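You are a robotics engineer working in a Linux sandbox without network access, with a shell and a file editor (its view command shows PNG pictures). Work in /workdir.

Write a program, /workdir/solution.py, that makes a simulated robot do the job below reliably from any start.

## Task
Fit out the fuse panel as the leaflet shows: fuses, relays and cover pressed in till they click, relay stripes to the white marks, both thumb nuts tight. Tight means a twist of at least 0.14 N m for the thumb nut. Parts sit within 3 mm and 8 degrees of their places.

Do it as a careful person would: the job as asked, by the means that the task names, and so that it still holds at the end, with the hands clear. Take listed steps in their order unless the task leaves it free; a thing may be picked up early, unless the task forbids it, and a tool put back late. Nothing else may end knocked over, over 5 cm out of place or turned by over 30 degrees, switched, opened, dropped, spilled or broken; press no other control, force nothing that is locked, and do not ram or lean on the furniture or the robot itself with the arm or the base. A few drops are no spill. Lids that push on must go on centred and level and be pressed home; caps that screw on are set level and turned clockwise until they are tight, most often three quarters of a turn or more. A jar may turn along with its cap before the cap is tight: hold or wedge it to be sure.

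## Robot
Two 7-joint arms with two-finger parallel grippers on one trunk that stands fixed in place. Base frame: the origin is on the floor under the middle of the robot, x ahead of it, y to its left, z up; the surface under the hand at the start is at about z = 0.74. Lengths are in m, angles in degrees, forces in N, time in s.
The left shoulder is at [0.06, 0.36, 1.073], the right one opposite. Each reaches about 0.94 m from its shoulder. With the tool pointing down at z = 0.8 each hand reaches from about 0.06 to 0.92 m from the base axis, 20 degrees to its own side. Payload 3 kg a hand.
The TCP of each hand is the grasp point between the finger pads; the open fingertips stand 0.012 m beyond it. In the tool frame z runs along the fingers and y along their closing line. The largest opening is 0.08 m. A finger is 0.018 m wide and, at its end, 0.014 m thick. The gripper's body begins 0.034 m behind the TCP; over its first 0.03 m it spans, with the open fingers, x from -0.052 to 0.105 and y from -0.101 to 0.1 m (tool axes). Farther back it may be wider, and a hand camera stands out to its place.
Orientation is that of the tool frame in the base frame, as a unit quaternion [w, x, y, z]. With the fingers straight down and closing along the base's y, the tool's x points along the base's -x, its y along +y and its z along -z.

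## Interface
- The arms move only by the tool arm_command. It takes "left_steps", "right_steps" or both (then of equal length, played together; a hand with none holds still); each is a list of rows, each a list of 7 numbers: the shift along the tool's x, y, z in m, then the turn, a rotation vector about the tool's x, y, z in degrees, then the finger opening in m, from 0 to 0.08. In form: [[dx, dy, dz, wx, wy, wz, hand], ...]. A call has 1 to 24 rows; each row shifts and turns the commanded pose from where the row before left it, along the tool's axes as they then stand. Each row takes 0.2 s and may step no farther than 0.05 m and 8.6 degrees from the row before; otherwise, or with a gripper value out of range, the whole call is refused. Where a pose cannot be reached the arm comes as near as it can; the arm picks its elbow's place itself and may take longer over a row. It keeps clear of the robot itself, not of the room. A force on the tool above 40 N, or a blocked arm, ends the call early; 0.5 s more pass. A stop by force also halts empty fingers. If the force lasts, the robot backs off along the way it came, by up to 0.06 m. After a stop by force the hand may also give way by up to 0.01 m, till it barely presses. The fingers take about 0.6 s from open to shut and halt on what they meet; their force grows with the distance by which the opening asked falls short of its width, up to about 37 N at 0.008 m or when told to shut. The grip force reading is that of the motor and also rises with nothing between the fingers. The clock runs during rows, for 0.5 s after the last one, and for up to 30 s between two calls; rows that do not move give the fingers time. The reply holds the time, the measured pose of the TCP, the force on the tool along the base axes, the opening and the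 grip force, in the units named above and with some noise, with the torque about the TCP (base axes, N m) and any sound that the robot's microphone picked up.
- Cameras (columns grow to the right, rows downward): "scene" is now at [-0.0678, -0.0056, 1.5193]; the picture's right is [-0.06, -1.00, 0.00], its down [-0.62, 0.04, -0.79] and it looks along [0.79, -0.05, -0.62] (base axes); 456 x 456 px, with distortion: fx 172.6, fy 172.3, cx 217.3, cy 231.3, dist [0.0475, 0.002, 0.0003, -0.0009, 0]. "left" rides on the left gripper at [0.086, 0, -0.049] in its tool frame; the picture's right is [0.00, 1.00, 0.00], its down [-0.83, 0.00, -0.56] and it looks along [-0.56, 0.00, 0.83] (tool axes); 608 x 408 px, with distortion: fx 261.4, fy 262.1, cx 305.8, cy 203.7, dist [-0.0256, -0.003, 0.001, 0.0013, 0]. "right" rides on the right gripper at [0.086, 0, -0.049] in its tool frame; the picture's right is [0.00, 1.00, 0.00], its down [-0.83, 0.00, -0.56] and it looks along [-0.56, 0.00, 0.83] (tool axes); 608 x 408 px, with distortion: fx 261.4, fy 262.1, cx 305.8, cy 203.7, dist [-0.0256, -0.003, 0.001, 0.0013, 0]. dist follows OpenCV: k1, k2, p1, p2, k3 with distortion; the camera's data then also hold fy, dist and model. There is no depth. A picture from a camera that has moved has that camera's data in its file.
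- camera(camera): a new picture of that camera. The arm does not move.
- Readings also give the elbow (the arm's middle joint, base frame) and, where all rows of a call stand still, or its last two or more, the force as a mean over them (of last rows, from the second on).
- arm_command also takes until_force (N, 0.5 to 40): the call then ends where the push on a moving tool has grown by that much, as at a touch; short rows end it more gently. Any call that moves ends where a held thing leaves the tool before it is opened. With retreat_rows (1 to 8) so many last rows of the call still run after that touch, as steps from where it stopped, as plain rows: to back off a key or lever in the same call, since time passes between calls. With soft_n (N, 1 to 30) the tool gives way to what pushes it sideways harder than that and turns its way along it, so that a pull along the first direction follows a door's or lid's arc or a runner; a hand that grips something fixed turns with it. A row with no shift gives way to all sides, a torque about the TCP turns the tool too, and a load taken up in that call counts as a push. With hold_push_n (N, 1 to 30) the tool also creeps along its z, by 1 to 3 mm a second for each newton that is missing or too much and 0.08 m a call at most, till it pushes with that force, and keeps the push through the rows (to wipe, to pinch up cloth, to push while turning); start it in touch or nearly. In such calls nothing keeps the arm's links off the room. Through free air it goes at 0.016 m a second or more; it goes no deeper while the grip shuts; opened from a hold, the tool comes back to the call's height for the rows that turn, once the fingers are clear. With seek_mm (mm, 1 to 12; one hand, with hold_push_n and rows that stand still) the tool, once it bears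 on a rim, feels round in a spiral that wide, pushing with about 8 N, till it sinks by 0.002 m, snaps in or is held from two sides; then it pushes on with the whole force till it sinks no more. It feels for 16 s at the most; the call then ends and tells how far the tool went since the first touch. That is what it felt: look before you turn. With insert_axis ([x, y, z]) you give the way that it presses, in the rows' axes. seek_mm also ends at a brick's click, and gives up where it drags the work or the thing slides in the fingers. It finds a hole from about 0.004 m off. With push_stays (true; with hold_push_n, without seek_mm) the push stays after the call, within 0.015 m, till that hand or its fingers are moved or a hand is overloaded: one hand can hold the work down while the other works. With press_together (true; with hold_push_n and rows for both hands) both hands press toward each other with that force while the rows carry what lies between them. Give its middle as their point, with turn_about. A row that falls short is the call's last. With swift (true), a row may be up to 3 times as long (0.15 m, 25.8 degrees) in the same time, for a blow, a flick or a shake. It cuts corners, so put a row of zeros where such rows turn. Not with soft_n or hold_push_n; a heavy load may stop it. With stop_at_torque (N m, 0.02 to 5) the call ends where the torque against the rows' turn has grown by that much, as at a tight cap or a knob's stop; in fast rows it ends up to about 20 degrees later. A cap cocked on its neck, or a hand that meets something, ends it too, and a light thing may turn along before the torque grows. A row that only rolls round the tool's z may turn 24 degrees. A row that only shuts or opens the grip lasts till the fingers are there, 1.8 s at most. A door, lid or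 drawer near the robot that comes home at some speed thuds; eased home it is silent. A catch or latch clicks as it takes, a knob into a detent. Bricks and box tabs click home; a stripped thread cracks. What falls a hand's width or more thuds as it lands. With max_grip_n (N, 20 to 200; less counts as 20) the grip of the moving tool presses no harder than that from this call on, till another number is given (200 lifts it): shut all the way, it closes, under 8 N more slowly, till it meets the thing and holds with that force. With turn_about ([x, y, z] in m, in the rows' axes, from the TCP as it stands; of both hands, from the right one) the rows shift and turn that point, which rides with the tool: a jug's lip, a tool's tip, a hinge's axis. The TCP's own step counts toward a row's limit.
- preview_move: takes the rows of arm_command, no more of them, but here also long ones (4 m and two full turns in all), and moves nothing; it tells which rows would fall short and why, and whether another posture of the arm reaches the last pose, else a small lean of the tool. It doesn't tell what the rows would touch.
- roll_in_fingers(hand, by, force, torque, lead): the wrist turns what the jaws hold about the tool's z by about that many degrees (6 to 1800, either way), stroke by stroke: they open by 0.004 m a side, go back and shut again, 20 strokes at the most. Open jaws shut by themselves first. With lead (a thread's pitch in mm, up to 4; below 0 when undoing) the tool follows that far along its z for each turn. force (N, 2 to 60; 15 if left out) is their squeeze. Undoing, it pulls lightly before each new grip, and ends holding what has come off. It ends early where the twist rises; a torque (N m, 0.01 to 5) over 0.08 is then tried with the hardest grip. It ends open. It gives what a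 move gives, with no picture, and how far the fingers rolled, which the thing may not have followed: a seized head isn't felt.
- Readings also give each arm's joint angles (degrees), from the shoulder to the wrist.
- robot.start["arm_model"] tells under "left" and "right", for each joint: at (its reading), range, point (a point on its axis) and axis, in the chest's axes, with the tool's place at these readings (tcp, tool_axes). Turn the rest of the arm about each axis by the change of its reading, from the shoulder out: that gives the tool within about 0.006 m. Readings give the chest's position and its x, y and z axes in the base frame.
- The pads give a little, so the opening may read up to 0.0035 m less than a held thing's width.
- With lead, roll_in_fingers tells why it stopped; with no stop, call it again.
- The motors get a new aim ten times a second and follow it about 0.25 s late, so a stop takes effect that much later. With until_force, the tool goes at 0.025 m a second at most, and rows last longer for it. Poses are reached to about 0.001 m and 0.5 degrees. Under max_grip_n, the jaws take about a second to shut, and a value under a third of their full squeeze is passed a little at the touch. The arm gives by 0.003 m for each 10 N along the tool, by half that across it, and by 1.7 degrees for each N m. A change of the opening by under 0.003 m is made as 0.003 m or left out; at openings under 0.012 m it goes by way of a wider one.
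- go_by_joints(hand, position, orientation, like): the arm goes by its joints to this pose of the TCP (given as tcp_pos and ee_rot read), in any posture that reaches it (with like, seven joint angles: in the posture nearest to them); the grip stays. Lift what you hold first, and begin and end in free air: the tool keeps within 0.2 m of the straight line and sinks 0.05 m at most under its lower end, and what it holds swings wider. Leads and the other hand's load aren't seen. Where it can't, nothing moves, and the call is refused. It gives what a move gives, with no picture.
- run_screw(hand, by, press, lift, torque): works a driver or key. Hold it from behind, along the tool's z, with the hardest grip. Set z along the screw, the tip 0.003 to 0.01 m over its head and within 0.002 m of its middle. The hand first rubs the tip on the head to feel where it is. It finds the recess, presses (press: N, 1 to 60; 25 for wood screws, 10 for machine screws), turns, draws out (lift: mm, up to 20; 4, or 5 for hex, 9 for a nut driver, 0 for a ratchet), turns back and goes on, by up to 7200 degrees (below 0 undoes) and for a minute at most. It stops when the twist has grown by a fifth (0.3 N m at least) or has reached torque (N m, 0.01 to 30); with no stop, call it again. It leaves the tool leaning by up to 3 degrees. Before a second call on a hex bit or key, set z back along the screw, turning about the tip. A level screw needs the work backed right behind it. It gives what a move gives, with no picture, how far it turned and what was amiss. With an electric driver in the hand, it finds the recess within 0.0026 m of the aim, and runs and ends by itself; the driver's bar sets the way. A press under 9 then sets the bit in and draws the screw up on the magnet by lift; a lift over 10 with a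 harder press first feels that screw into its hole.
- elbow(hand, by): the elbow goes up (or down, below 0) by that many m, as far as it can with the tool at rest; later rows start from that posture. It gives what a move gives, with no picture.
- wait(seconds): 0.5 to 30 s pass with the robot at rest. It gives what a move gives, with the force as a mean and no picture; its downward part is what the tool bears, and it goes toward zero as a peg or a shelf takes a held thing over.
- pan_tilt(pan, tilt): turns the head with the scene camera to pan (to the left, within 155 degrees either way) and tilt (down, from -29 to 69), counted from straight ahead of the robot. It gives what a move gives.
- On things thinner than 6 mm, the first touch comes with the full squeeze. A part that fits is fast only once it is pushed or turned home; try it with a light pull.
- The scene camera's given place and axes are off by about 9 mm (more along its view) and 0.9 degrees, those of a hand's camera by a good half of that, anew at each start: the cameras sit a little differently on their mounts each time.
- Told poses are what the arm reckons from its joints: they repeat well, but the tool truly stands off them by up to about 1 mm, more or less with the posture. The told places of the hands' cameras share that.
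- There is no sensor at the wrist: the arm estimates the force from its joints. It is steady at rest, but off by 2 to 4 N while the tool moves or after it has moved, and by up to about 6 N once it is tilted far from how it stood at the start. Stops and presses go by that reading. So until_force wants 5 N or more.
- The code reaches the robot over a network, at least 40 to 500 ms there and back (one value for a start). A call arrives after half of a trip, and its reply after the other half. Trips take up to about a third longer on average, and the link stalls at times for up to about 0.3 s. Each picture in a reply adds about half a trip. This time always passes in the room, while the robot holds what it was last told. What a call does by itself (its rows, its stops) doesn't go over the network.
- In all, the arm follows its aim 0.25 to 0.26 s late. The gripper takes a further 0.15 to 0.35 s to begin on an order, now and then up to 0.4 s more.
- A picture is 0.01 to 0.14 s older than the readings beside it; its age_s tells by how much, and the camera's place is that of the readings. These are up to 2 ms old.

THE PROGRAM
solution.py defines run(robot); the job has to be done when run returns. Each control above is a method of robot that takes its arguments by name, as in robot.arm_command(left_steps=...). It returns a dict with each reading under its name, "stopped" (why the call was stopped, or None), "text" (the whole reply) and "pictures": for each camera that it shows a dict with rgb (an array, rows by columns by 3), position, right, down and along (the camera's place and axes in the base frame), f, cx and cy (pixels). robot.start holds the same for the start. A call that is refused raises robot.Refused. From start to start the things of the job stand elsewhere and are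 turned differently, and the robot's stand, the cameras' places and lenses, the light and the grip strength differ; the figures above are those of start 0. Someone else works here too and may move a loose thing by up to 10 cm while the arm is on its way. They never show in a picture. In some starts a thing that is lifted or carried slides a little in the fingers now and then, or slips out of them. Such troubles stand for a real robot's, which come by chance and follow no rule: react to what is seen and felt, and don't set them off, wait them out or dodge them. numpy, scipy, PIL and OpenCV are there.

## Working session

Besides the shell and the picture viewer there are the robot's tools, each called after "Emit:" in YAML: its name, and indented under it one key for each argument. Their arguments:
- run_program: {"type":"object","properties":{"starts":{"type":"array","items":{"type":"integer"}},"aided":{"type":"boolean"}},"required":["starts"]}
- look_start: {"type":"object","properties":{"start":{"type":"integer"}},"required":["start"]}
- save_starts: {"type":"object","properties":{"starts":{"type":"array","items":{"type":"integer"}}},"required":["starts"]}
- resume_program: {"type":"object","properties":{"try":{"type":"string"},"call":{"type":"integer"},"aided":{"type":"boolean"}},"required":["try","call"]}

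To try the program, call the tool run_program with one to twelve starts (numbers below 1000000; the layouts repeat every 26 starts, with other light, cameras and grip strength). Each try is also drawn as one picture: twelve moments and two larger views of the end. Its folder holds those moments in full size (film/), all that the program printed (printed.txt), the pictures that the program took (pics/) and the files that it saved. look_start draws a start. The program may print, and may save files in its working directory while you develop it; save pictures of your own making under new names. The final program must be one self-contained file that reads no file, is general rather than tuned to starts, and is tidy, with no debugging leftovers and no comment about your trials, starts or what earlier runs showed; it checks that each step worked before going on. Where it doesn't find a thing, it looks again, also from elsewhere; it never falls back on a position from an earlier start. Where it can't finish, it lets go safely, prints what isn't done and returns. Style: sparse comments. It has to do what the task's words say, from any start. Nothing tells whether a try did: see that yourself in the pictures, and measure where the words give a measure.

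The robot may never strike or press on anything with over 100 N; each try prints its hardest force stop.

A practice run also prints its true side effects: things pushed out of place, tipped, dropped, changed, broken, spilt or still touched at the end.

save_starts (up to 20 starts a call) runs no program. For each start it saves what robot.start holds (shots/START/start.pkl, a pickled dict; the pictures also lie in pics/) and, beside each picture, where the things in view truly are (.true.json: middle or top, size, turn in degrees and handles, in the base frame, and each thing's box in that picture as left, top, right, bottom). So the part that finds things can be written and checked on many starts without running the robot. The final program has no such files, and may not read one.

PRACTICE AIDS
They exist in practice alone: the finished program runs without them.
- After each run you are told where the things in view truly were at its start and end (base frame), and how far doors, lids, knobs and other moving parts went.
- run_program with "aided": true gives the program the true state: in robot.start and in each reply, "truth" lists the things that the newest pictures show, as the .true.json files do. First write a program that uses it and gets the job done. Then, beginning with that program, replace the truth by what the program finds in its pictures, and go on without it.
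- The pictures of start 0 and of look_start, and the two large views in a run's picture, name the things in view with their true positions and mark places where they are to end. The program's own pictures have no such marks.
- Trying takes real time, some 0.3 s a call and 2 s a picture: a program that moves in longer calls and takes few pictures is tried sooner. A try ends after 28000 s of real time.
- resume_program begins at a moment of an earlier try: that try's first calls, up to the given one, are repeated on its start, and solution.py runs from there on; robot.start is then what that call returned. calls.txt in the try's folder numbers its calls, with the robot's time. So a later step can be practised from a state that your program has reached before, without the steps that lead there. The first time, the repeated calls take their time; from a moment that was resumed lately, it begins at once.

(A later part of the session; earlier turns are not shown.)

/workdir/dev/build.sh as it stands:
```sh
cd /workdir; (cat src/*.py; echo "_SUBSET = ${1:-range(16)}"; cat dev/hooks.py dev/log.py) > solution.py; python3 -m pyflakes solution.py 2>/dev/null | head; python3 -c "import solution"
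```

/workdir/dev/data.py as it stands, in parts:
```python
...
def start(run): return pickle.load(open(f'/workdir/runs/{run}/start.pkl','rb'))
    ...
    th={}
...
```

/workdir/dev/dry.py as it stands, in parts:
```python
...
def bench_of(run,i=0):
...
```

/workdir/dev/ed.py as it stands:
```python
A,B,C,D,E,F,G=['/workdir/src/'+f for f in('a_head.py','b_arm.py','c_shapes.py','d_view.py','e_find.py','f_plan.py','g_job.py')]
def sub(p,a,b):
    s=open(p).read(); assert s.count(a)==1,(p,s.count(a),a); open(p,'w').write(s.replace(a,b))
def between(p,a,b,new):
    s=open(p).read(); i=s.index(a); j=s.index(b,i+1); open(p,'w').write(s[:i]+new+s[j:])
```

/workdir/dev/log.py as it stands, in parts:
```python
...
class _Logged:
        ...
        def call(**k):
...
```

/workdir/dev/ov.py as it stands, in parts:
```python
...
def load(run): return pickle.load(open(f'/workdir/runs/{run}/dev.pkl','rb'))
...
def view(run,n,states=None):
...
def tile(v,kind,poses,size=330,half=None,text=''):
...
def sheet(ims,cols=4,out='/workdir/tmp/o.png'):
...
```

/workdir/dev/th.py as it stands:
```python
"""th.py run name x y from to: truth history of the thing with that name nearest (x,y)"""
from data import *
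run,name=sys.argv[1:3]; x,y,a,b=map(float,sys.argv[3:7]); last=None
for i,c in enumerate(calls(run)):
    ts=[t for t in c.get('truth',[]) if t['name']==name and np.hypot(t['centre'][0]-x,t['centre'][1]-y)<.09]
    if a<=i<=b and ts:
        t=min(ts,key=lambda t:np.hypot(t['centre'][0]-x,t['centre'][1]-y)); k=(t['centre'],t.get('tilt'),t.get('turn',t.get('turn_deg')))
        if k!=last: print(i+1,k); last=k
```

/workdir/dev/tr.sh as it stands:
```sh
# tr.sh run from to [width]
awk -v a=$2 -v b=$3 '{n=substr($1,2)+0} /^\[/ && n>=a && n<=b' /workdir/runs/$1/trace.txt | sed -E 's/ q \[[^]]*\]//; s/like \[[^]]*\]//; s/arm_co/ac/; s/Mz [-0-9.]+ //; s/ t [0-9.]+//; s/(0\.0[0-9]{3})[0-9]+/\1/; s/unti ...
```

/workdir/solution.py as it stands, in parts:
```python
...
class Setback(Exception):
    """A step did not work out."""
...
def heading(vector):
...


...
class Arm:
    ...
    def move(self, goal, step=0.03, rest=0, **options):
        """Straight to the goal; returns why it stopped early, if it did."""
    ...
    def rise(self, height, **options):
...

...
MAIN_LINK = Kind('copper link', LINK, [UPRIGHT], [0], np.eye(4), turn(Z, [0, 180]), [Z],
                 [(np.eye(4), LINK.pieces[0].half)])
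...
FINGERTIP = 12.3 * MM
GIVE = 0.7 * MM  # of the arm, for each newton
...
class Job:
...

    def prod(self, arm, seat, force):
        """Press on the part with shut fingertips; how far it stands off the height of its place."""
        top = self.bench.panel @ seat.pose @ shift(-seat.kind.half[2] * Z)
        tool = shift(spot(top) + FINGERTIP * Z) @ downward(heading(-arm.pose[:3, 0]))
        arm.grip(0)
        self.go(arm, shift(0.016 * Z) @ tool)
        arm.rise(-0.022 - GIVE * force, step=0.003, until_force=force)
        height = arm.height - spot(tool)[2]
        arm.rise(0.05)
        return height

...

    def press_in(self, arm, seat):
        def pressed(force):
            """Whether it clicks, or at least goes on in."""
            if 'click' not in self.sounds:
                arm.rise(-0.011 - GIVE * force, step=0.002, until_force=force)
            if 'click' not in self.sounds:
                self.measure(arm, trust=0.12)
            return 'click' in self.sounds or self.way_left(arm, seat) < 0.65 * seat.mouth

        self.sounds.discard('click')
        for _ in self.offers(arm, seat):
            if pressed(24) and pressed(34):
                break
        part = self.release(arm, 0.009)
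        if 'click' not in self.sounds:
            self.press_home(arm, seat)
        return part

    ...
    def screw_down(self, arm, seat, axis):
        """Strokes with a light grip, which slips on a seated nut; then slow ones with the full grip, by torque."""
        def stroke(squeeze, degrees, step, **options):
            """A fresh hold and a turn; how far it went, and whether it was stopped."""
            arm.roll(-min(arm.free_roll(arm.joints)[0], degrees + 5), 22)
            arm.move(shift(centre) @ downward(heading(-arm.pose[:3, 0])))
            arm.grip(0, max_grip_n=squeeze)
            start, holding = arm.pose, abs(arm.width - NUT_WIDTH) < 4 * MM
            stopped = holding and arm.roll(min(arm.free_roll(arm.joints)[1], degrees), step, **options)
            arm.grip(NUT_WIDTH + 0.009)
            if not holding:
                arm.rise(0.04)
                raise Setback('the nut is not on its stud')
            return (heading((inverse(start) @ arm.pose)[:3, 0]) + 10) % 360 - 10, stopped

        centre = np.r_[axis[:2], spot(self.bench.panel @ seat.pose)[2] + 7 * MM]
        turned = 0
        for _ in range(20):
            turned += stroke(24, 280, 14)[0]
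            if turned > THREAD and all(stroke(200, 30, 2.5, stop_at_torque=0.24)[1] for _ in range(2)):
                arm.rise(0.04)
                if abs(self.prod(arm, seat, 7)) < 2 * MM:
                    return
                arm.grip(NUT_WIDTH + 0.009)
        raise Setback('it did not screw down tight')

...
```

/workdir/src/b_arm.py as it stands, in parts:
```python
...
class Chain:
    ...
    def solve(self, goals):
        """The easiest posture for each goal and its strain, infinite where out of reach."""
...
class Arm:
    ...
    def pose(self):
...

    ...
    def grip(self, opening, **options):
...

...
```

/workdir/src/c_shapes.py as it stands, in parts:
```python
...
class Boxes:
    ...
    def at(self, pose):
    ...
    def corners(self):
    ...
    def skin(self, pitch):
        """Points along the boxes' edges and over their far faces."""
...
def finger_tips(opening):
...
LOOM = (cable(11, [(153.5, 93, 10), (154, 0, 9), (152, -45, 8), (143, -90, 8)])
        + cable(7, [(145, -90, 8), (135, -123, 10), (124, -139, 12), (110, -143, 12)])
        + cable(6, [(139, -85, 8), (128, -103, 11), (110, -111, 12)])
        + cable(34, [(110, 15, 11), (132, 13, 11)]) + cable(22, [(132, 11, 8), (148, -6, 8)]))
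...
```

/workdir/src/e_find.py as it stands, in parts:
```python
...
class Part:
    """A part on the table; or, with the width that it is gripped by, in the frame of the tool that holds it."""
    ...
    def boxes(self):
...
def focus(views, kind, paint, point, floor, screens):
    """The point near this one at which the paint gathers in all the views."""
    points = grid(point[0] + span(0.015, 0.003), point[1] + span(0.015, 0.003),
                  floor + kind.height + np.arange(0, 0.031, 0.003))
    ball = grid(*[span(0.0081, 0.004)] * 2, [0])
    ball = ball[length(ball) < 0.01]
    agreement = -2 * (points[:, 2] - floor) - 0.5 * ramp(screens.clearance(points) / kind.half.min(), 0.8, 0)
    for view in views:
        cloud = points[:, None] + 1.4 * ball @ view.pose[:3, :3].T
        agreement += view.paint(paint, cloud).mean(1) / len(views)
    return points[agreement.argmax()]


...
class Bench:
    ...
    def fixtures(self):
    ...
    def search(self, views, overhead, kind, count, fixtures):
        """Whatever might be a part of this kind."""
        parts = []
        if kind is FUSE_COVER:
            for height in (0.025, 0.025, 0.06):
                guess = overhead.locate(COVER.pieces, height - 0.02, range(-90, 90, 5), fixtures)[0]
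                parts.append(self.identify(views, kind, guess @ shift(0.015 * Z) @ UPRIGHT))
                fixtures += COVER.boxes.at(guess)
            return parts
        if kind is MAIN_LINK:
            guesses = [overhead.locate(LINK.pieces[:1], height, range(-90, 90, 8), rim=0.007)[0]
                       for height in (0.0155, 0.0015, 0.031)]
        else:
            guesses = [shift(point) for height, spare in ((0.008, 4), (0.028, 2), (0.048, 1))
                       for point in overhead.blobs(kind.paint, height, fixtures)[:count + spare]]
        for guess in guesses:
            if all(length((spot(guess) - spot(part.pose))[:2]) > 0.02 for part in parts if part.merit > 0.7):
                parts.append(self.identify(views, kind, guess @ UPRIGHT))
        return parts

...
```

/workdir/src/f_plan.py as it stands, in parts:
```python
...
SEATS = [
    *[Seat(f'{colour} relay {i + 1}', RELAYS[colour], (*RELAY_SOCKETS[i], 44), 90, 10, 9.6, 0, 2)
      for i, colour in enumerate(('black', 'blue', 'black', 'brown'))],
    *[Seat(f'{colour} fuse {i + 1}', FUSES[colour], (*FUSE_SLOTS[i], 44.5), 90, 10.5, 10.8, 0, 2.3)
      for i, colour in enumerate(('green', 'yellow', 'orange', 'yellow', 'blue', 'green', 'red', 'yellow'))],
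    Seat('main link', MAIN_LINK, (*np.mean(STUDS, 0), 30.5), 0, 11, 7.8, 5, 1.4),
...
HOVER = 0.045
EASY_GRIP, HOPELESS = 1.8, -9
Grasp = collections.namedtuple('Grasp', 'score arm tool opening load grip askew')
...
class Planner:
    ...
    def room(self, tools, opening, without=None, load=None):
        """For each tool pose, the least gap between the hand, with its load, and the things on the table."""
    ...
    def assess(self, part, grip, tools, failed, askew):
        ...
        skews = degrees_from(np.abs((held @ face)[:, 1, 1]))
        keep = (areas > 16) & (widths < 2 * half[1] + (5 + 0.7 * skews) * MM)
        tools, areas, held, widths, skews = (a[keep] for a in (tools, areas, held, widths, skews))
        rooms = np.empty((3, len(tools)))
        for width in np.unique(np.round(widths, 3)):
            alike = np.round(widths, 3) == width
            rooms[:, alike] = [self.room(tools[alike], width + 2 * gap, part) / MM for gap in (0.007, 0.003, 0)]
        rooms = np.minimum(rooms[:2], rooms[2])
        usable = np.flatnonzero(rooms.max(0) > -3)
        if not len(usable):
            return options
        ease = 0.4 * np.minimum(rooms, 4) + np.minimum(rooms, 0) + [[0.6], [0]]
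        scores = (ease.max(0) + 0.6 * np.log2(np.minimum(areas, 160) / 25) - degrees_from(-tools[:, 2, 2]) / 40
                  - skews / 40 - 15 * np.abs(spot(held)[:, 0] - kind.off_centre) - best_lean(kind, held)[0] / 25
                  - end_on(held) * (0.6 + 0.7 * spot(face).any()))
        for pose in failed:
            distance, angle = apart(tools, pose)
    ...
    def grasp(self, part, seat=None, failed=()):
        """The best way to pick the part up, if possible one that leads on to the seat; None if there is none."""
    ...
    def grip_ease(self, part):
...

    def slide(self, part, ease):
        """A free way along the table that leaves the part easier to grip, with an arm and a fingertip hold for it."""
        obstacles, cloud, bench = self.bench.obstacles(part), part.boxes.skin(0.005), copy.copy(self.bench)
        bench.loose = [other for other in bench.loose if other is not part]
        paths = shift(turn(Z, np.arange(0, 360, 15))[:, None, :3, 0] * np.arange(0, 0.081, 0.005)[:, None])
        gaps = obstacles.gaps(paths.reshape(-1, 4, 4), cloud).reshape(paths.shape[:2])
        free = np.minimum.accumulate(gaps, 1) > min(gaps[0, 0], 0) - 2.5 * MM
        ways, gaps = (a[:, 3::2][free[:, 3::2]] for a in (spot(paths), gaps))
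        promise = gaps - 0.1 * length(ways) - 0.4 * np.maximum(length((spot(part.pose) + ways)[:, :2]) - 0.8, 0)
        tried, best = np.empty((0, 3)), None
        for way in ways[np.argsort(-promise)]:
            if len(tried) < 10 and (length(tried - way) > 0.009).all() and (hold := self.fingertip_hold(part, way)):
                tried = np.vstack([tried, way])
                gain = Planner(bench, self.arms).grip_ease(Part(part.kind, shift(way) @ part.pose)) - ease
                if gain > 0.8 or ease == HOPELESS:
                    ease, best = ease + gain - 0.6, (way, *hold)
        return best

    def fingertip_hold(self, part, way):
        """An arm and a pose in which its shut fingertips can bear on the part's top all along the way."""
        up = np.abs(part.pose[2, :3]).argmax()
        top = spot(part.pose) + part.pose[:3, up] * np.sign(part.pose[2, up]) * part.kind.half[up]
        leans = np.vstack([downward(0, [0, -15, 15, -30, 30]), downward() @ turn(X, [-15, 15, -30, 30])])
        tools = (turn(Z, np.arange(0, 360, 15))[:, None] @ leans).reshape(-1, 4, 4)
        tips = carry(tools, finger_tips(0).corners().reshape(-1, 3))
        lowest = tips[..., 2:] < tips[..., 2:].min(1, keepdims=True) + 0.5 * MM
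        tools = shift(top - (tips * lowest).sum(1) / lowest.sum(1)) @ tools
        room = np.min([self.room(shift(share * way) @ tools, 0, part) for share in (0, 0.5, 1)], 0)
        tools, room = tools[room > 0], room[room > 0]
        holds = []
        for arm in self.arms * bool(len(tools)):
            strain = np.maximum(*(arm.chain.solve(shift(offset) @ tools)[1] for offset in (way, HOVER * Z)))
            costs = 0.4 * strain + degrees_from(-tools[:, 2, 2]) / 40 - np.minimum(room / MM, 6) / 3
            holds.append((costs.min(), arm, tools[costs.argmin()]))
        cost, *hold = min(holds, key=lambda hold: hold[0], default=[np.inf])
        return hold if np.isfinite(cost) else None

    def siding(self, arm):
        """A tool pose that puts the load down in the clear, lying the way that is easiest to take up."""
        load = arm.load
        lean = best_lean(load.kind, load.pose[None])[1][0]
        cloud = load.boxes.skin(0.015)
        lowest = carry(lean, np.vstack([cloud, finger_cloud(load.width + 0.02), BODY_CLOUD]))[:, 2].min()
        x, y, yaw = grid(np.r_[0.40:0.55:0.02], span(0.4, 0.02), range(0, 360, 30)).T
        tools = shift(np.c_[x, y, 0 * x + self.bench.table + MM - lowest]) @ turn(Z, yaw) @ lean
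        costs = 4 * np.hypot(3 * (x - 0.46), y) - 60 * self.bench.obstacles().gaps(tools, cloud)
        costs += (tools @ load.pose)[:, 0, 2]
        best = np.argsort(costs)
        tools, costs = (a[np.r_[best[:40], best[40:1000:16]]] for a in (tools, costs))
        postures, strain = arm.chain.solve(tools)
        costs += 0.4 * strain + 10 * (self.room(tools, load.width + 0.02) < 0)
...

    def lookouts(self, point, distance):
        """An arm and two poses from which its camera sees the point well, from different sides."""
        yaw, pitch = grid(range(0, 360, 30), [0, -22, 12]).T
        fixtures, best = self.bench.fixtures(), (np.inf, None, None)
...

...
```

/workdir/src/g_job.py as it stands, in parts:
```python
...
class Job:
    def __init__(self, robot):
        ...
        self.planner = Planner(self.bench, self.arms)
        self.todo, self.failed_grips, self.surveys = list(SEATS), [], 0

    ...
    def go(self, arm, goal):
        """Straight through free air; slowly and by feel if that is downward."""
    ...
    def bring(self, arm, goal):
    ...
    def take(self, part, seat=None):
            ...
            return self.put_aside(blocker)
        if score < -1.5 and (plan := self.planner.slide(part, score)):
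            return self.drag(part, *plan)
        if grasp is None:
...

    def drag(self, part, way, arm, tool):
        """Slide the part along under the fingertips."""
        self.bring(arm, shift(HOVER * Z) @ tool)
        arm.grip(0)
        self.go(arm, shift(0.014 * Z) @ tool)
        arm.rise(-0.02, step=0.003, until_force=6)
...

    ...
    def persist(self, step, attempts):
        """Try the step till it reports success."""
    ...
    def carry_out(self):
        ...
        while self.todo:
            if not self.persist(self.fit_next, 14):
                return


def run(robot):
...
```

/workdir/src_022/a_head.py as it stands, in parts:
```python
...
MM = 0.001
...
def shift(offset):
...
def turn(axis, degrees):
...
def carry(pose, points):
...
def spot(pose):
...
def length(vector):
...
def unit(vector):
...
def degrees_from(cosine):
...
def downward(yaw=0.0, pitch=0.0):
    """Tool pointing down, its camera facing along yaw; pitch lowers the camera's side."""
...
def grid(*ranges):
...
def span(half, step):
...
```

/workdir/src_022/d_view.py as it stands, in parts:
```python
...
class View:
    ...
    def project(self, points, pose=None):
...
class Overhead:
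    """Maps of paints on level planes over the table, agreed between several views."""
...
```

```bash
cd /workdir/dev; cat > e1.py <<'E'
from ed import *
sub(F,"EASY_GRIP, HOPELESS = 1.8, -9","EASY_GRIP, HOPELESS = 1.8, -20")
sub(F,"usable = np.flatnonzero(rooms.max(0) > -3)","usable = np.flatnonzero(rooms.max(0) > np.clip(rooms.max(initial=-99) - 1.5, -9, -3))")
sub(F,'''    def slide(self, part, ease):
        """A free way along the table that leaves the part easier to grip, with an arm and a fingertip hold for it."""''',
'''    def slide(self, part, ease, failed=()):
        """A free way along the table that leaves the part easier to grip, with an arm and a fingertip hold for it."""''')
sub(F,'''            if len(tried) < 10 and (length(tried - way) > 0.009).all() and (hold := self.fingertip_hold(part, way)):''',
'''            fresh = (length(tried - way) > 0.009).all() and all(unit(way) @ unit(other) < 0.8 for other in failed)
            if len(tried) < 10 and fresh and (hold := self.fingertip_hold(part, way)):''')
sub(F,"downward(0, [0, -15, 15, -30, 30]), downward() @ turn(X, [-15, 15, -30, 30])","downward(0, [0, -15, 15, -30, 30, -42]), downward() @ turn(X, [-15, 15, -30, 30])")
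sub(F,"grid(range(0, 360, 30), [0, -22, 12]).T","grid(range(0, 360, 30), [0, -22, 12, 26]).T")
sub(G,'''        if score < -1.5 and (plan := self.planner.slide(part, score)):
            return self.drag(part, *plan)''','''        in_vain = [way for start, way in self.drags if length(start - spot(part.pose)) < 6 * MM]
        if score < 0.5 - 3 * len(in_vain) and (plan := self.planner.slide(part, score, in_vain)):
            return self.drag(part, *plan)''')
sub(G,'''        self.bring(arm, shift(HOVER * Z) @ tool)
        arm.grip(0)
        self.go(arm, shift(0.014 * Z) @ tool)''','''        self.drags.append((spot(part.pose), way))
        self.bring(arm, shift(HOVER * Z) @ tool)
        arm.grip(0)
        self.go(arm, shift(0.014 * Z) @ tool)''')
sub(G,"self.todo, self.failed_grips, self.surveys = list(SEATS), [], 0","self.todo, self.failed_grips, self.drags, self.surveys = list(SEATS), [], [], 0")
sub(G,"self.persist(self.fit_next, 14)","self.persist(self.fit_next, 20)")
sub(E,'''                  floor + kind.height + np.arange(0, 0.031, 0.003))''','''                  np.arange(floor + kind.height, max(floor + kind.height + 0.031, point[2] + 0.006), 0.003))''')
sub(E,'''            guesses = [shift(point) for height, spare in ((0.008, 4), (0.028, 2), (0.048, 1))
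''','''            decoys = sum(part.kind.paint == kind.paint for part in self.fitted)
            levels = [(0.008, 4), (0.028, 2), (0.048, 1 + decoys)] + [(0.064, decoys)] * bool(self.fitted)
            guesses = [shift(point) for height, spare in levels
''')
E
./py e1.py; cat > t1.py <<'E'
from dry import *
def show(b,pl,arms,p):
    t=time.time(); g=pl.grasp(p); sc=g.score if g else HOPELESS
    print(p.kind.name,np.round(spot(p.pose)*1e3),'score',round(sc,1),(g.arm.side,np.round(spot(g.tool)*1e3),g.tool[:3,2],g.tool[:3,1],g.opening,pl.room(g.tool[None],g.opening,p)) if g else None,round(time.time()-t))
    failed=[]
    for i in range(3):
        t=time.time(); sl=pl.slide(p,sc,failed)
        if not sl: print('  no slide',round(time.time()-t)); break
        c=copy.copy(b); c.loose=[o for o in b.loose if o is not p]
        print('  slide',np.round(sl[0]*1e3),sl[1].side,sl[2][:3,2],'->',round(Planner(c,arms).grip_ease(Part(p.kind,shift(sl[0])@p.pose)),1),round(time.time()-t)); failed.append(sl[0])
for run,name,call in(('024_start7','yellow fuse',1200),('024_start9','green fuse',1000)):
    S,V=load(run); b,pl,arms=bench_of(run,len(S)-1)
    I=[v for v in V if v[0]=='inspect' and v[4]==name]
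    for v in ([I[-1]] if '7' in run[-1] else [x for x in I if spot(x[5])[0]>.85][2:3]+[I[-1]]):
        b.loose=[p for p in b.loose if length(spot(p.pose)-spot(v[5]))>.05]; p=Part(KINDS[name],v[5],v[6]); b.loose.append(p)
        show(b,pl,arms,p)
E
./py t1.py
```

```text
yellow fuse [764.  -4. 745.] score -8.3 ('right', array([764.,  -1., 759.]), array([-0.04,  0.05, -1.  ]), array([-1.  ,  0.01,  0.04]), np.float64(0.028945701055173974), array([-0.])) 4
  no slide 0
green fuse [884. 288. 744.] score -0.2 ('left', array([879., 296., 757.]), array([ 0.24, -0.3 , -0.92]), array([0.8 , 0.6 , 0.02]), np.float64(0.05737852990190839), array([0.])) 3
  slide [-72.  19.   0.] left [ 0.67 -0.   -0.74] -> 1.8 7
  slide [-22.  39.   0.] left [ 0.67 -0.   -0.74] -> 1.8 32
  slide [-65. -38.   0.] left [ 0.67 -0.   -0.74] -> 1.8 34
green fuse [920. 274. 745.] score -20 None 1
  no slide 11
```

```bash
cd /workdir/dev; cat > t2.py <<'E'
from dry import *
b,pl,arms=bench_of('024_start9',0); m=start('024_start9')['arm_model']['left']
for k,v in m.items(): print(k,np.array(v).tolist())
ch=arms[0].chain
for low in (40,35,30,25,15,5):
    ch.low[3]=np.radians(low); row=[]
    for yaw,pitch in((0,0),(90,0),(-90,0),(180,0),(0,15),(180,-15),(180,-30),(180,-42)):
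        xs=np.arange(.7,1.05,.005); q,s=ch.solve(shift(np.c_[xs,0*xs+.288,0*xs+.757])@downward(yaw,pitch)); row.append(xs[np.isfinite(s)].max() if np.isfinite(s).any() else 0)
    print(low,np.round(np.array(row)*1e3))
E
./py t2.py
```

```text
at [1.04, -12.92, 1.75, 132.03, 0.44, 60.9, 2.52]
range [[-164.0, 164.0], [-99.0, 99.0], [-164.0, 164.0], [6.0, 174.0], [-164.0, 164.0], [-33.0, 179.0], [-209.0, 119.0]]
point [[0.06, 0.36, 0.0], [0.06, 0.36, 0.0], [-0.0107, 0.3613, 0.308], [0.0697, 0.3573, 0.3264], [0.4449, 0.3401, 0.2117], [0.4449, 0.3401, 0.2117], [0.5328, 0.3362, 0.1047]]
axis [[0.0, 0.0, -1.0], [0.0182, 0.9998, 0.0], [0.2236, -0.0041, -0.9747], [0.048, 0.9988, 0.0068], [-0.8728, 0.0386, 0.4865], [0.0442, 0.999, 0.0001], [0.0001, -0.0001, 1.0]]
slides [False, False, False, False, False, False, False]
tcp [0.5328, 0.3362, 0.0047]
tool_axes [[-1.0, 0.0002, 0.0001], [0.0002, 1.0, 0.0001], [-0.0001, 0.0001, -1.0]]
40 [850. 850. 850. 850. 895. 895. 925. 940.]
35 [850. 850. 850. 850. 895. 895. 930. 940.]
30 [855. 855. 855. 855. 900. 900. 930. 940.]
25 [855. 855. 855. 855. 900. 900. 930. 940.]
15 [855. 855. 855. 855. 900. 900. 930. 940.]
5 [855. 855. 855. 855. 900. 900. 930. 940.]
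```

```bash
cd /workdir/dev; cat > e1.py <<'E'
from ed import *
between(F,"    def slide(self","    def siding(",'''    def slide(self, part, ease, failed=()):
        """A free way along the table that leaves the part easier to grip, with an arm and a fingertip hold for it."""
        obstacles, cloud, bench = self.bench.obstacles(part), part.boxes.skin(0.005), copy.copy(self.bench)
        bench.loose = [other for other in bench.loose if other is not part]
        paths = shift(turn(Z, np.arange(0, 360, 15))[:, None, :3, 0] * np.arange(0, 0.081, 0.005)[:, None])
        gaps = obstacles.gaps(paths.reshape(-1, 4, 4), cloud).reshape(paths.shape[:2])
        free = np.minimum.accumulate(gaps, 1) > min(gaps[0, 0], 0) - 2.5 * MM
        ways, gaps = (a[:, 3::2][free[:, 3::2]] for a in (spot(paths), gaps))
        promise = gaps - 0.1 * length(ways) - 0.4 * np.maximum(length((spot(part.pose) + ways)[:, :2]) - 0.8, 0)
        holds, tried, best = self.fingertip_holds(part), [], None
        for way in ways[np.argsort(-promise)]:
            if any(unit(way) @ unit(other) > 0.8 for other in failed) or any(length(way - w) < 0.009 for w in tried):
                continue
            for arm, tool in holds:
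                moved = shift(np.outer([0.5, 1], way)) @ tool
                if self.room(moved, 0, part).min() > 0 and np.isfinite(arm.chain.solve(moved)[1]).all():
                    tried.append(way)
                    new_ease = Planner(bench, self.arms).grip_ease(Part(part.kind, shift(way) @ part.pose))
                    if new_ease > ease + 0.8 or ease < -5 and best is None:
                        ease, best = new_ease - 0.6, (way, arm, tool)
                    break
            if len(tried) == 10 or ease > EASY_GRIP - 0.8:
                break
        return best

    def fingertip_holds(self, part):
        """Arms and poses in which their shut fingertips bear on the part's top; the best first."""
        up = np.abs(part.pose[2, :3]).argmax()
        top = spot(part.pose) + part.pose[:3, up] * np.sign(part.pose[2, up]) * part.kind.half[up]
        yaw, pitch, roll = grid(range(0, 360, 15), [0, -15, 15, -30, 30, -42], span(30.5, 15)).T
        tools = downward(yaw, pitch) @ turn(X, roll)
        tips = carry(tools, finger_tips(0).corners().reshape(-1, 3))
        lowest = tips[..., 2:] < tips[..., 2:].min(1, keepdims=True) + 0.5 * MM
        tools = shift(top - (tips * lowest).sum(1) / lowest.sum(1)) @ tools
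        room = self.room(tools, 0, part)
        tools, room, holds = tools[room > 0], room[room > 0], []
        for arm in self.arms * bool(len(tools)):
            strain = np.maximum(*(arm.chain.solve(shift(height * Z) @ tools)[1] for height in (-0.005, HOVER)))
            costs = 0.4 * strain + degrees_from(-tools[:, 2, 2]) / 40 - np.minimum(room / MM, 6) / 3
            holds += [(cost, arm, tool) for cost, tool in zip(costs, tools) if np.isfinite(cost)]
        return [hold[1:] for hold in sorted(holds, key=lambda hold: hold[0])[:60]]

''')
E
./py e1.py; ./py t1.py
```

```text
yellow fuse [764.  -4. 745.] score -8.3 ('right', array([764.,  -1., 759.]), array([-0.04,  0.05, -1.  ]), array([-1.  ,  0.01,  0.04]), np.float64(0.028945701055173974), array([-0.])) 4
  no slide 1
green fuse [884. 288. 744.] score -0.2 ('left', array([879., 296., 757.]), array([ 0.24, -0.3 , -0.92]), array([0.8 , 0.6 , 0.02]), np.float64(0.05737852990190839), array([0.])) 4
  slide [-72.  19.   0.] left [ 0.42 -0.56 -0.72] -> 1.8 1
  slide [-22.  39.   0.] left [ 0.42 -0.56 -0.72] -> 1.8 9
  slide [-65. -38.   0.] left [ 0.42 -0.56 -0.72] -> 1.8 1
green fuse [920. 274. 745.] score -20 None 1
  no slide 0
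```

```bash
cd /workdir/dev; cat > t3.py <<'E'
from dry import *
run='024_start7'; S,V=load(run); b,pl,arms=bench_of(run,len(S)-1)
I=[v for v in V if v[0]=='inspect' and v[4]=='yellow fuse']
print([np.round(spot(v[5])*1e3,1).tolist() for v in I[-24::2]]); v=I[-1]; print(v[5], b.panel, b.leaflet.poses[0])
b.loose=[p for p in b.loose if length(spot(p.pose)-spot(v[5]))>.05]; p=Part(KINDS['yellow fuse'],v[5],v[6]); b.loose.append(p)
h=pl.fingertip_holds(p); print(len(h))
obstacles, cloud=b.obstacles(p),p.boxes.skin(.005)
paths = shift(turn(Z, np.arange(0, 360, 30))[:, None, :3, 0] * np.arange(0, 0.081, 0.005)[:, None])
print(np.round(obstacles.gaps(paths.reshape(-1, 4, 4), cloud).reshape(paths.shape[:2])*1e3).astype(int))
ims=[]
for n in (184,185):
    vw=view(run,n,S); im=tile(vw,p.kind,[p.pose],size=600,half=70)
    c=vw.project(spot(p.pose)); s=600/2/70; M=np.array([[-s,0,300+s*c[0]],[0,-s,300+s*c[1]]])
    for u in vw.project(LOOM.at(b.panel).skin(.004))@M[:,:2].T+M[:,2]: cv2.circle(im,tuple(np.round(u).astype(int)),1,(255,0,255),-1)
    ims.append(im)
sheet(ims,2)
E
./py t3.py; ./py th.py 024_start7 "yellow fuse" .76 0 1000 1200
```

```text
[[764.6, -2.4, 748.5], [764.7, -2.5, 748.6], [764.3, -5.6, 744.2], [763.6, -3.9, 744.6], [763.6, -3.8, 744.6], [763.9, -4.0, 744.6], [764.0, -3.8, 744.5], [763.6, -3.9, 744.6], [763.8, -3.7, 744.6], [763.8, -3.7, 744.6], [763.8, -3.7, 744.5], [763.7, -3.7, 744.5]]
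[[-0.    0.02 -1.    0.76]
 [ 0.   -1.   -0.02 -0.  ]
 [-1.   -0.    0.    0.74]
 [ 0.    0.    0.    1.  ]] [[ 1.    0.    0.    0.63]
 [-0.    1.    0.    0.03]
 [ 0.    0.    1.    0.74]
 [ 0.    0.    0.    1.  ]] [[ 0.86  0.    0.52  0.95]
 [-0.    1.   -0.    0.01]
 [-0.52  0.    0.86  0.87]
 [ 0.    0.    0.    1.  ]]
0
[[  1  -3  -5  -4  -3  -4  -5  -4  -4  -3   2   7  12  17  13   8   3]
 [  1  -3  -5  -5  -5  -5  -5  -5  -4  -5  -5  -1   3   7  12  16  14]
 [  1  -1  -5  -7  -7  -7  -7  -7  -7  -6  -4  -5  -5  -5  -5  -4  -5]
 [  1  -2  -6  -8  -8  -9 -10 -10 -10 -10 -10 -10 -10  -9  -4   1   1]
 [  1  -1  -5  -6  -7  -9 -10 -10 -11 -11 -10  -9  -9  -9  -9  -9  -9]
 [  1  -3  -5  -5  -5  -9  -9  -9  -9  -9  -9  -9  -9  -9  -9  -9  -9]
 [  1  -4  -5  -5  -7  -9  -9  -9  -9  -9  -9  -9  -9  -9  -9  -9  -9]
 [  1  -3  -5  -5  -5  -9  -9  -9  -9  -9  -9  -9  -9  -9  -9  -9  -9]
 [  1  -1  -4  -5  -5  -5  -5  -5  -7  -9  -9  -9  -9  -9  -9  -9  -9]
 [  1   1   0  -1  -2  -3  -4  -5  -5  -5  -5  -5  -5  -5  -5  -3  -3]
 [  1  -2  -5  -5  -5  -5  -5  -4  -5  -5  -5  -4  -4  -4  -4  -2   1]
 [  1  -3  -5  -5  -5  -5  -5  -5  -4  -4  -3   1   5  10  15  18  14]]
1001 ([0.788, -0.024, 0.75], 101, None)
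1031 ([0.789, -0.023, 0.75], 101, None)
1032 ([0.789, -0.023, 0.764], 101, None)
1033 ([0.786, -0.028, 0.802], 101, None)
1034 ([0.759, -0.006, 0.746], 74, None)
1053 ([0.759, -0.006, 0.746], 75, None)
1055 ([0.759, -0.005, 0.748], 84, None)
1056 ([0.759, -0.006, 0.746], 73, None)
1075 ([0.758, -0.006, 0.747], 82, None)
1076 ([0.758, -0.005, 0.744], 88, None)
```

View /workdir/tmp/o.png

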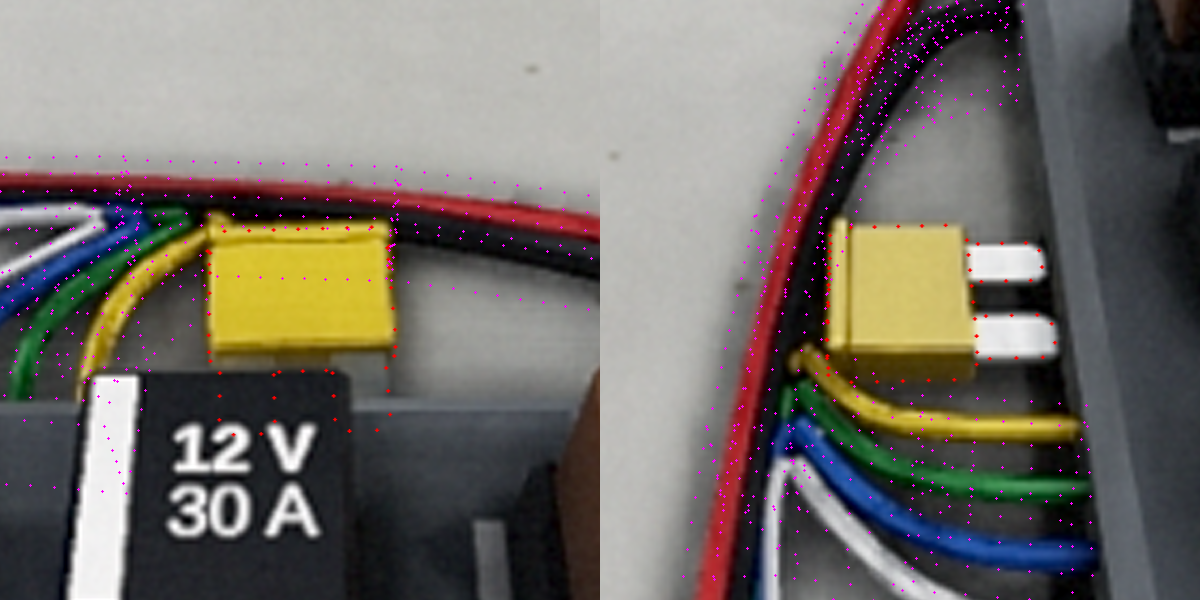

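```bash
cd /workdir/dev; sh tr.sh 024_start9 538 618 200 | grep -E "picture|inspect|survey|fit " | head -40; ./py th.py 024_start9 "yellow fuse" .63 .1 520 1000 | tail -5
```

```text
[539] >> fit yellow fuse 4
[544] >> inspect <yellow fuse m0.00 [629.6, 86.7, 786.1] z[-0.0, -0.0, -1.0] x[0.0, -1.0, 0.0] w0.0>
[549] picture 80 left
[552] picture 81 left
[552] >> survey 
[557] picture 82 left
[560] picture 83 left
[563] picture 84 left
[566] picture 85 left
[569] picture 86 left
[572] picture 87 left
[576] picture 88 right
[579] picture 89 right
[582] picture 90 right
[585] picture 91 right
[588] picture 92 right
[591] picture 93 right
[595] picture 94 left
[598] picture 95 left
[601] picture 96 left
[605] picture 97 right
[608] picture 98 right
[611] picture 99 right
[611] >> inspect <yellow fuse m1.13 [441.5, 365.5, 744.7] z[-0.72, -0.7, 0.0] x[-0.0, -0.0, -1.0] w0.0>
[615] picture 100 left
[618] picture 101 left
[618] << inspect = <yellow fuse m1.29 [441.7, 365.6, 744.2] z[-0.72, -0.69, -0.0] x[0.0, 0.0, -1.0] w0.0>
535 ([0.63, 0.086, 0.795], 2, None)
536 ([0.629, 0.094, 0.787], 29, None)
543 ([0.63, 0.099, 0.791], 5, None)
544 ([0.629, 0.109, 0.802], 119, None)
651 ([0.629, 0.109, 0.802], 117, None)
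```

```bash
cd /workdir/dev; cat > t4.py <<'E'
from dry import *
run='024_start9'; S,V=load(run); i=max(i for i,s in enumerate(S) if s['call']<=544); b,pl,arms=bench_of(run,i)
print([(p.kind.name) for p in b.fitted])
k=KINDS['yellow fuse']; ims=[]
for ns in ((80,81),range(82,100)):
    views=[view(run,n,S) for n in ns]; t=time.time()
    for v in views: v.camera=views[0].camera if v.call['args']['camera']==views[0].call['args']['camera'] else v.camera
    ov=Overhead(views,b.table,b.leaflet,centre=(.63,.087),half=(.2,.2)) if len(ns)==2 else Overhead(views,b.table,b.leaflet)
    ps=b.search(views,ov,k,1 if len(ns)==2 else 2,b.fixtures())
    print([(np.round(spot(p.pose)*1e3).tolist(),round(p.merit,2),round(degrees_from(-p.pose[2,2]))) for p in ps],time.time()-t)
    p=max([p for p in ps if length(spot(p.pose)[:2]-[.63,.11])<.03],key=lambda p:p.merit,default=None)
    if p and len(ns)==2: ims+=[tile(v,k,[p.pose],size=500,half=60) for v in views]
if ims: sheet(ims,2)
E
./py t4.py
```

```text
['black relay', 'blue relay', 'black relay', 'brown relay', 'green fuse', 'yellow fuse']
[([753.0, 78.0, 755.0], np.float64(0.3), 161), ([580.0, 124.0, 755.0], np.float64(-0.37), 90), ([753.0, 78.0, 755.0], np.float64(0.3), 161), ([599.0, 118.0, 773.0], np.float64(0.31), 90), ([629.0, 114.0, 798.0], np.float64(0.96), 123), ([753.0, 78.0, 755.0], np.float64(0.3), 161), ([513.0, -105.0, 802.0], np.float64(-1.39), 100)] 1.3034048080444336
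[([442.0, 365.0, 745.0], np.float64(1.13), 90), ([760.0, 71.0, 752.0], np.float64(0.23), 168), ([384.0, -177.0, 755.0], np.float64(-0.08), 90), ([484.0, -197.0, 751.0], np.float64(-0.03), 180), ([384.0, -176.0, 755.0], np.float64(-0.04), 90), ([645.0, 127.0, 781.0], np.float64(-1.54), 0), ([760.0, 71.0, 752.0], np.float64(0.23), 168), ([630.0, 121.0, 796.0], np.float64(-1.0), 96), ([444.0, 361.0, 745.0], np.float64(0.58), 90), ([760.0, 71.0, 752.0], np.float64(0.23), 168), ([630.0, 121.0, 796.0], np.float64(-1.0), 96)] 8.173600673675537
```

```bash
cd /workdir/dev; cat ../runs/024_start7/printed.txt | head -20 | cut -c1-400; grep -n -i -E "(6[0-9]|5[0-9])(\.[0-9])? N" ../runs/024_start7/trace.txt | cut -c1-330 | head; sh tr.sh 024_start7 895 930 230
```

```text
Not done: yellow fuse 8, main link, thumb nut 1, thumb nut 2, fuse cover
EV lay_; orange fuse 3@395 pick: the jaws missed it; lay_; lay_; lay_; green fuse 6@715 pick: it slipped out of the fingers; green fuse 6@742 pick: the jaws missed it; lay_; green fuse 6@916 press_in: it did not go home; yellow fuse 8@1034 lay_down: it slipped out of the fingers; drag; yellow fuse 8@1063 fit: there is no room to grip it; drag; yellow fuse 8@1085 fit: there is no room to grip it; y
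1182:[817]   arm_co r 16 0.0 {'until_force': 34} t 1451.7 [0.6338, -0.0061, 0.7947] F [1.3, -0.5, 2.4] Mz 0.0 w 0.01 q [28, 44, 4, 97, -5, 39, -55]  stopped in row 16 (right hand): the force on the tool passed its limit at 66 N (the readings are from after the stop); the commanded pose is now the measured one
[895] ac r 1 0.0 [0.6304, -0.0125, 0.8198] F [-1.2, 1.7, -0.4] w 0.0286 
[896] ac r 2 0.0 [0.6306, -0.0123, 0.8127] F [-0.3, 0.3, -1.6] w 0.0286 
[897] ac r 6 0.0 {'uf': 7} [0.6305, -0.0125, 0.8107] F [-0.2, 1.1, -0.5] w 0.0286 stopped in row 4 (right hand): FORCE; 's line, as far along as the tool got
[898] ac r 6 0.0 {'uf': 25} [0.6301, -0.0122, 0.83] F [0.4, 0.0, 0.3] w 0.0286 
[899] ac r 1 0.0 [0.6311, -0.0068, 0.8264] F [-0.3, 1.7, 0.2] w 0.0286 
[900] ac r 1 0.0 [0.631, -0.0068, 0.8264] F [-0.3, 1.7, -0.1] w 0.0286 
[901] picture 138 right
[901] << find_held <green fuse m1.00 [3.0, 0.4, 14.6] z[0.15, 0.0, 0.99] x[0.99, 0.0, -0.15] w29.6> 0.2500 = <green fuse m1.00 [3.1, 0.3, 14.4] z[0.15, 0.0, 0.99] x[0.99, 0.0, -0.15] w29.6>
[901] << panel_offset T([630.1, 25.5, 739.9] yaw180 tilt180) = [-0.13, -0.89, 0.26]
[902] ac r 1 0.0 [0.6297, -0.0032, 0.8208] F [0.7, 2.6, -0.6] w 0.0286 
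[903] ac r 2 0.0 [0.63, -0.0025, 0.8142] F [-0.1, -0.2, 0.2] w 0.0286 
[904] ac r 6 0.0 {'uf': 7} [0.6305, -0.0018, 0.8065] F [1.4, 1.3, -0.1] w 0.0284 stopped in row 5 (right hand): FORCE; 's line, as far along as the tool got
[905] ac r 14 0.0 {'uf': 24} [0.6317, -0.0022, 0.8037] F [0.2, -0.3, 1.2] w 0.0284 stopped in row 9 (right hand): FORCE; 's line, as far along as the tool got
[906] ac r 1 0.0 [0.6316, -0.0023, 0.8037] F [3.4, 0.2, 0.4] w 0.0284 
[907] picture 139 right
[907] << find_held <green fuse m1.00 [3.1, 0.3, 14.4] z[0.15, 0.0, 0.99] x[0.99, 0.0, -0.15] w29.6> 0.1200 = <green fuse m1.13 [2.4, 0.4, 13.8] z[0.15, 0.0, 0.99] x[0.99, 0.0, -0.15] w29.6>
[908] ac r 18 0.0 {'uf': 34} [0.6313, -0.0019, 0.8025] F [-2.4, -0.1, 2.4] w 0.0286 stopped in row 11 (right hand): FORCE; 's line, as far along as the tool got
[909] ac r 1 0.0 [0.6313, -0.002, 0.8026] F [2.1, 3.0, 1.2] w 0.0286 
[910] picture 140 right
[910] << find_held <green fuse m1.13 [2.4, 0.4, 13.8] z[0.15, 0.0, 0.99] x[0.99, 0.0, -0.15] w29.6> 0.1200 = <green fuse m1.12 [1.8, 0.4, 13.1] z[0.14, 0.0, 0.99] x[0.99, 0.0, -0.14] w29.6>
[911] ac r 1 0.0386 [0.6302, -0.0028, 0.8014] F [-1.2, 1.4, -0.7] w 0.0386 
[912] ac r 4 0.0386 [0.6303, -0.0029, 0.8519] F [-0.8, 2.8, -1.2] w 0.0386 
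[912] >> prod right green fuse 6 34
[913] ac r 1 0.0 [0.6304, -0.0028, 0.8521] F [-0.9, 2.7, -1.1] w 0.0 
[914] ac r 2 0.0 {'uf': 15} [0.6302, -0.0079, 0.8236] F [-0.9, 1.6, -2.1] w 0.0 
[915] ac r 16 0.0 {'uf': 34} [0.6318, -0.0038, 0.8138] F [0.5, 1.7, 1.5] w 0.0 stopped in row 11 (right hand): FORCE; 's line, as far along as the tool got
[916] ac r 2 0.0 [0.6312, -0.0053, 0.8629] F [0.5, 1.2, -0.3] w 0.0 
[916] << prod = 0.0061
[916] !! SETBACK in press_in right green fuse 6 : it did not go home
[916] >> stand_down 
[917] go_by_ r 0 [0.4199, -0.42, 1.0206] F [-0.2, 2.6, 0.1] w 0.0 
[917] >> fit green fuse 6
[917] >> stand_over green fuse 6
[918] go_by_ r 0 [0.6302, -0.0068, 0.8432] F [-0.6, 0.4, -1.5] w 0.0 
[918] << stand_over = right
[918] >> prod right green fuse 6 34
[919] ac r 1 0.0 [0.6303, -0.0071, 0.8434] F [-0.5, 0.5, -1.5] w 0.0 
[920] ac r 1 0.0 {'uf': 15} [0.6295, -0.0079, 0.8242] F [2.3, 0.0, -0.2] w 0.0 
[921] ac r 16 0.0 {'uf': 34} [0.6303, -0.0075, 0.8082] F [0.3, 0.8, 2.5] w 0.0 heard: snap | stopped in row 12 (right hand): FORCE; 's line, as far along as the tool got
[922] ac r 2 0.0 [0.6298, -0.0081, 0.8574] F [-1.4, 1.0, -0.4] w 0.0 
[922] << prod = 0.0005
[922] << fit = True
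[922] >> fit red fuse 7
[922] >> inspect <red fuse m1.21 [780.2, 384.9, 744.4] z[-0.66, 0.75, 0.0] x[0.0, 0.0, -1.0] w0.0>
[923] go_by_ r 0 [0.4202, -0.4203, 1.0203] F [-0.3, 0.4, -0.8] w 0.0 
[924] go_by_ l 0 [0.747, 0.3871, 0.8362] F [1.1, -0.8, 0.2] w 0.044 
[925] ac l 1 0.08 [0.747, 0.3872, 0.8361] F [1.1, -0.7, 0.2] w 0.0799 
[926] ac l 1 0.08 [0.747, 0.3872, 0.8361] F [1.0, -0.6, 0.1] w 0.0799 
[927] picture 141 left
[928] go_by_ l 0 [0.7825, 0.3984, 0.8401] F [0.0, -3.4, 0.1] w 0.0799 
[929] ac l 1 0.08 [0.7825, 0.3984, 0.8402] F [-0.2, -3.4, 0.3] w 0.0799 
[930] picture 142 left
[930] << inspect = <red fuse m1.32 [779.8, 385.6, 744.5] z[-0.65, 0.76, 0.0] x[-0.0, 0.0, -1.0] w0.0>
[930] grasp G(s2.8 left T([774.2, 392.1, 755.5] yaw-49 tilt0) open42 <red fuse m0.00 [-8.5, 0.0, 11.0] z[1.0, -0.0, -0.0] x[0.0, 0.0, 1.0] w28.0>)
[930] >> pick <red fuse m1.32 [779.8, 385.6, 744.5] z[-0.65, 0.76, 0.0] x[-0.0, 0.0, -1.0] w0.0> G(s2.8 left T([774.2, 392.1, 755.5] yaw-49 tilt0) open42 <red fuse m0.00 [-8.5, 0.0, 11.0] z[1.0, -0.0, -0.0] x[0.0, 0.0, 1.0] w28.0>
```

```bash
cd /workdir/dev; sh tr.sh 024_start7 812 826 230; ./py th.py 024_start7 "green fuse" .63 0 805 830; grep -h -o "passed its limit at [0-9]* N" ../runs/02[2-4]*/trace.txt | awk '{print $5}' | sort -n | uniq -c | tr '\n' ';'
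```

```text
[812] ac r 1 0.0 [0.6295, -0.0079, 0.8492] F [-0.6, 1.1, -0.1] w 0.0 
[812] !! SETBACK in press_in right green fuse 6 : it slipped out of the fingers
[812] >> stand_down 
[813] go_by_ r 0 [0.4197, -0.42, 1.0205] F [-1.0, -0.6, 0.2] w 0.0 
[813] >> fit green fuse 6
[813] >> stand_over green fuse 6
[814] go_by_ r 0 [0.6299, -0.0074, 0.8431] F [-0.4, -0.7, -0.4] w 0.0 
[814] << stand_over = right
[814] >> prod right green fuse 6 34
[815] ac r 1 0.0 [0.6301, -0.0078, 0.8434] F [-0.5, -0.6, -0.1] w 0.0 
[816] ac r 1 0.0 {'uf': 15} [0.6306, -0.0081, 0.8241] F [-0.1, 0.6, 0.3] w 0.0 
[817] ac r 16 0.0 {'uf': 34} [0.6338, -0.0061, 0.7947] F [1.3, -0.5, 2.4] w 0.01 stopped in row 16 (right hand): the force on the tool passed its limit at 66 N (the readings are from after the stop); the commanded pose is now the 
[818] ac r 2 0.0 [0.6333, -0.0058, 0.8437] F [-1.5, 1.7, -2.1] w 0.0 
[818] << prod = -0.0130
[818] >> inspect <green fuse m0.00 [629.9, -7.9, 785.9] z[0.0, 0.0, -1.0] x[0.0, -1.0, -0.0] w0.0>
[819] go_by_ r 0 [0.4199, -0.4204, 1.0197] F [0.3, 0.8, 0.4] w 0.0 
[820] go_by_ l 0 [0.5555, 0.0372, 0.9289] F [2.5, -1.1, 0.4] w 0.044 
[821] ac l 1 0.08 [0.5554, 0.0372, 0.929] F [2.4, -2.4, -1.2] w 0.0799 
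[822] ac l 1 0.08 [0.5554, 0.0373, 0.9289] F [2.6, -2.7, -1.2] w 0.0799 
[823] picture 125 left
[824] go_by_ l 0 [0.6592, 0.0392, 0.9442] F [1.0, -1.0, -1.7] w 0.0799 
[825] ac l 1 0.08 [0.6593, 0.0393, 0.9443] F [0.9, -1.1, -2.0] w 0.0799 
[826] picture 126 left
806 ([0.629, -0.008, 0.805], 1, None)
809 ([0.629, -0.008, 0.8], 1, None)
810 ([0.63, -0.008, 0.778], 88, None)
817 ([0.631, -0.008, 0.778], 88, None)
818 ([0.632, -0.008, 0.778], 88, None)
     12 40;      2 42;      1 43;      3 44;      3 46;      3 47;      1 48;      1 56;      2 57;      2 59;      1 64;      1 66;      1 82;      1 87;
```

```bash
cd /workdir/dev; cat > e1.py <<'E'
from ed import *
between(G,"    def prod(self","    def press_in(",'''    def prod(self, arm, seat, force=0):
        """Feel for the part with shut fingertips and press it; how far it stands off the height of its place."""
        top = self.bench.panel @ seat.pose @ shift(-seat.kind.half[2] * Z)
        tool = shift(spot(top) + FINGERTIP * Z) @ downward(heading(-arm.pose[:3, 0]))
        arm.grip(0)
        self.go(arm, shift(0.016 * Z) @ tool)
        arm.rise(-0.027, step=0.003, until_force=8)
        if force and arm.height > spot(tool)[2] - 2 * MM:
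            arm.move(shift(-(0.006 + GIVE * force) * Z) @ tool, step=0.002, until_force=force)
        height = arm.height - spot(tool)[2]
        arm.rise(0.05)
        return height

    def press_home(self, arm, seat):
        """A relay has to click, for on its side it is just as tall; other parts may pass by their height."""
        height = self.prod(arm, seat, 0 if seat.kind is MAIN_LINK else 34)
        if 'click' not in self.sounds and (seat.kind.family == 'relay' or abs(height) > 2 * MM):
            raise Setback('it did not go home')

''')
s=open(G).read(); s=s.replace("self.prod(arm, seat, 7)","self.prod(arm, seat)"); open(G,'w').write(s)
E
./py e1.py; cd ..; cp -r src src_025; sh dev/build.sh; python3 -c "import ast;ast.parse(open('solution.py').read())"
```

```text
(no output)
```

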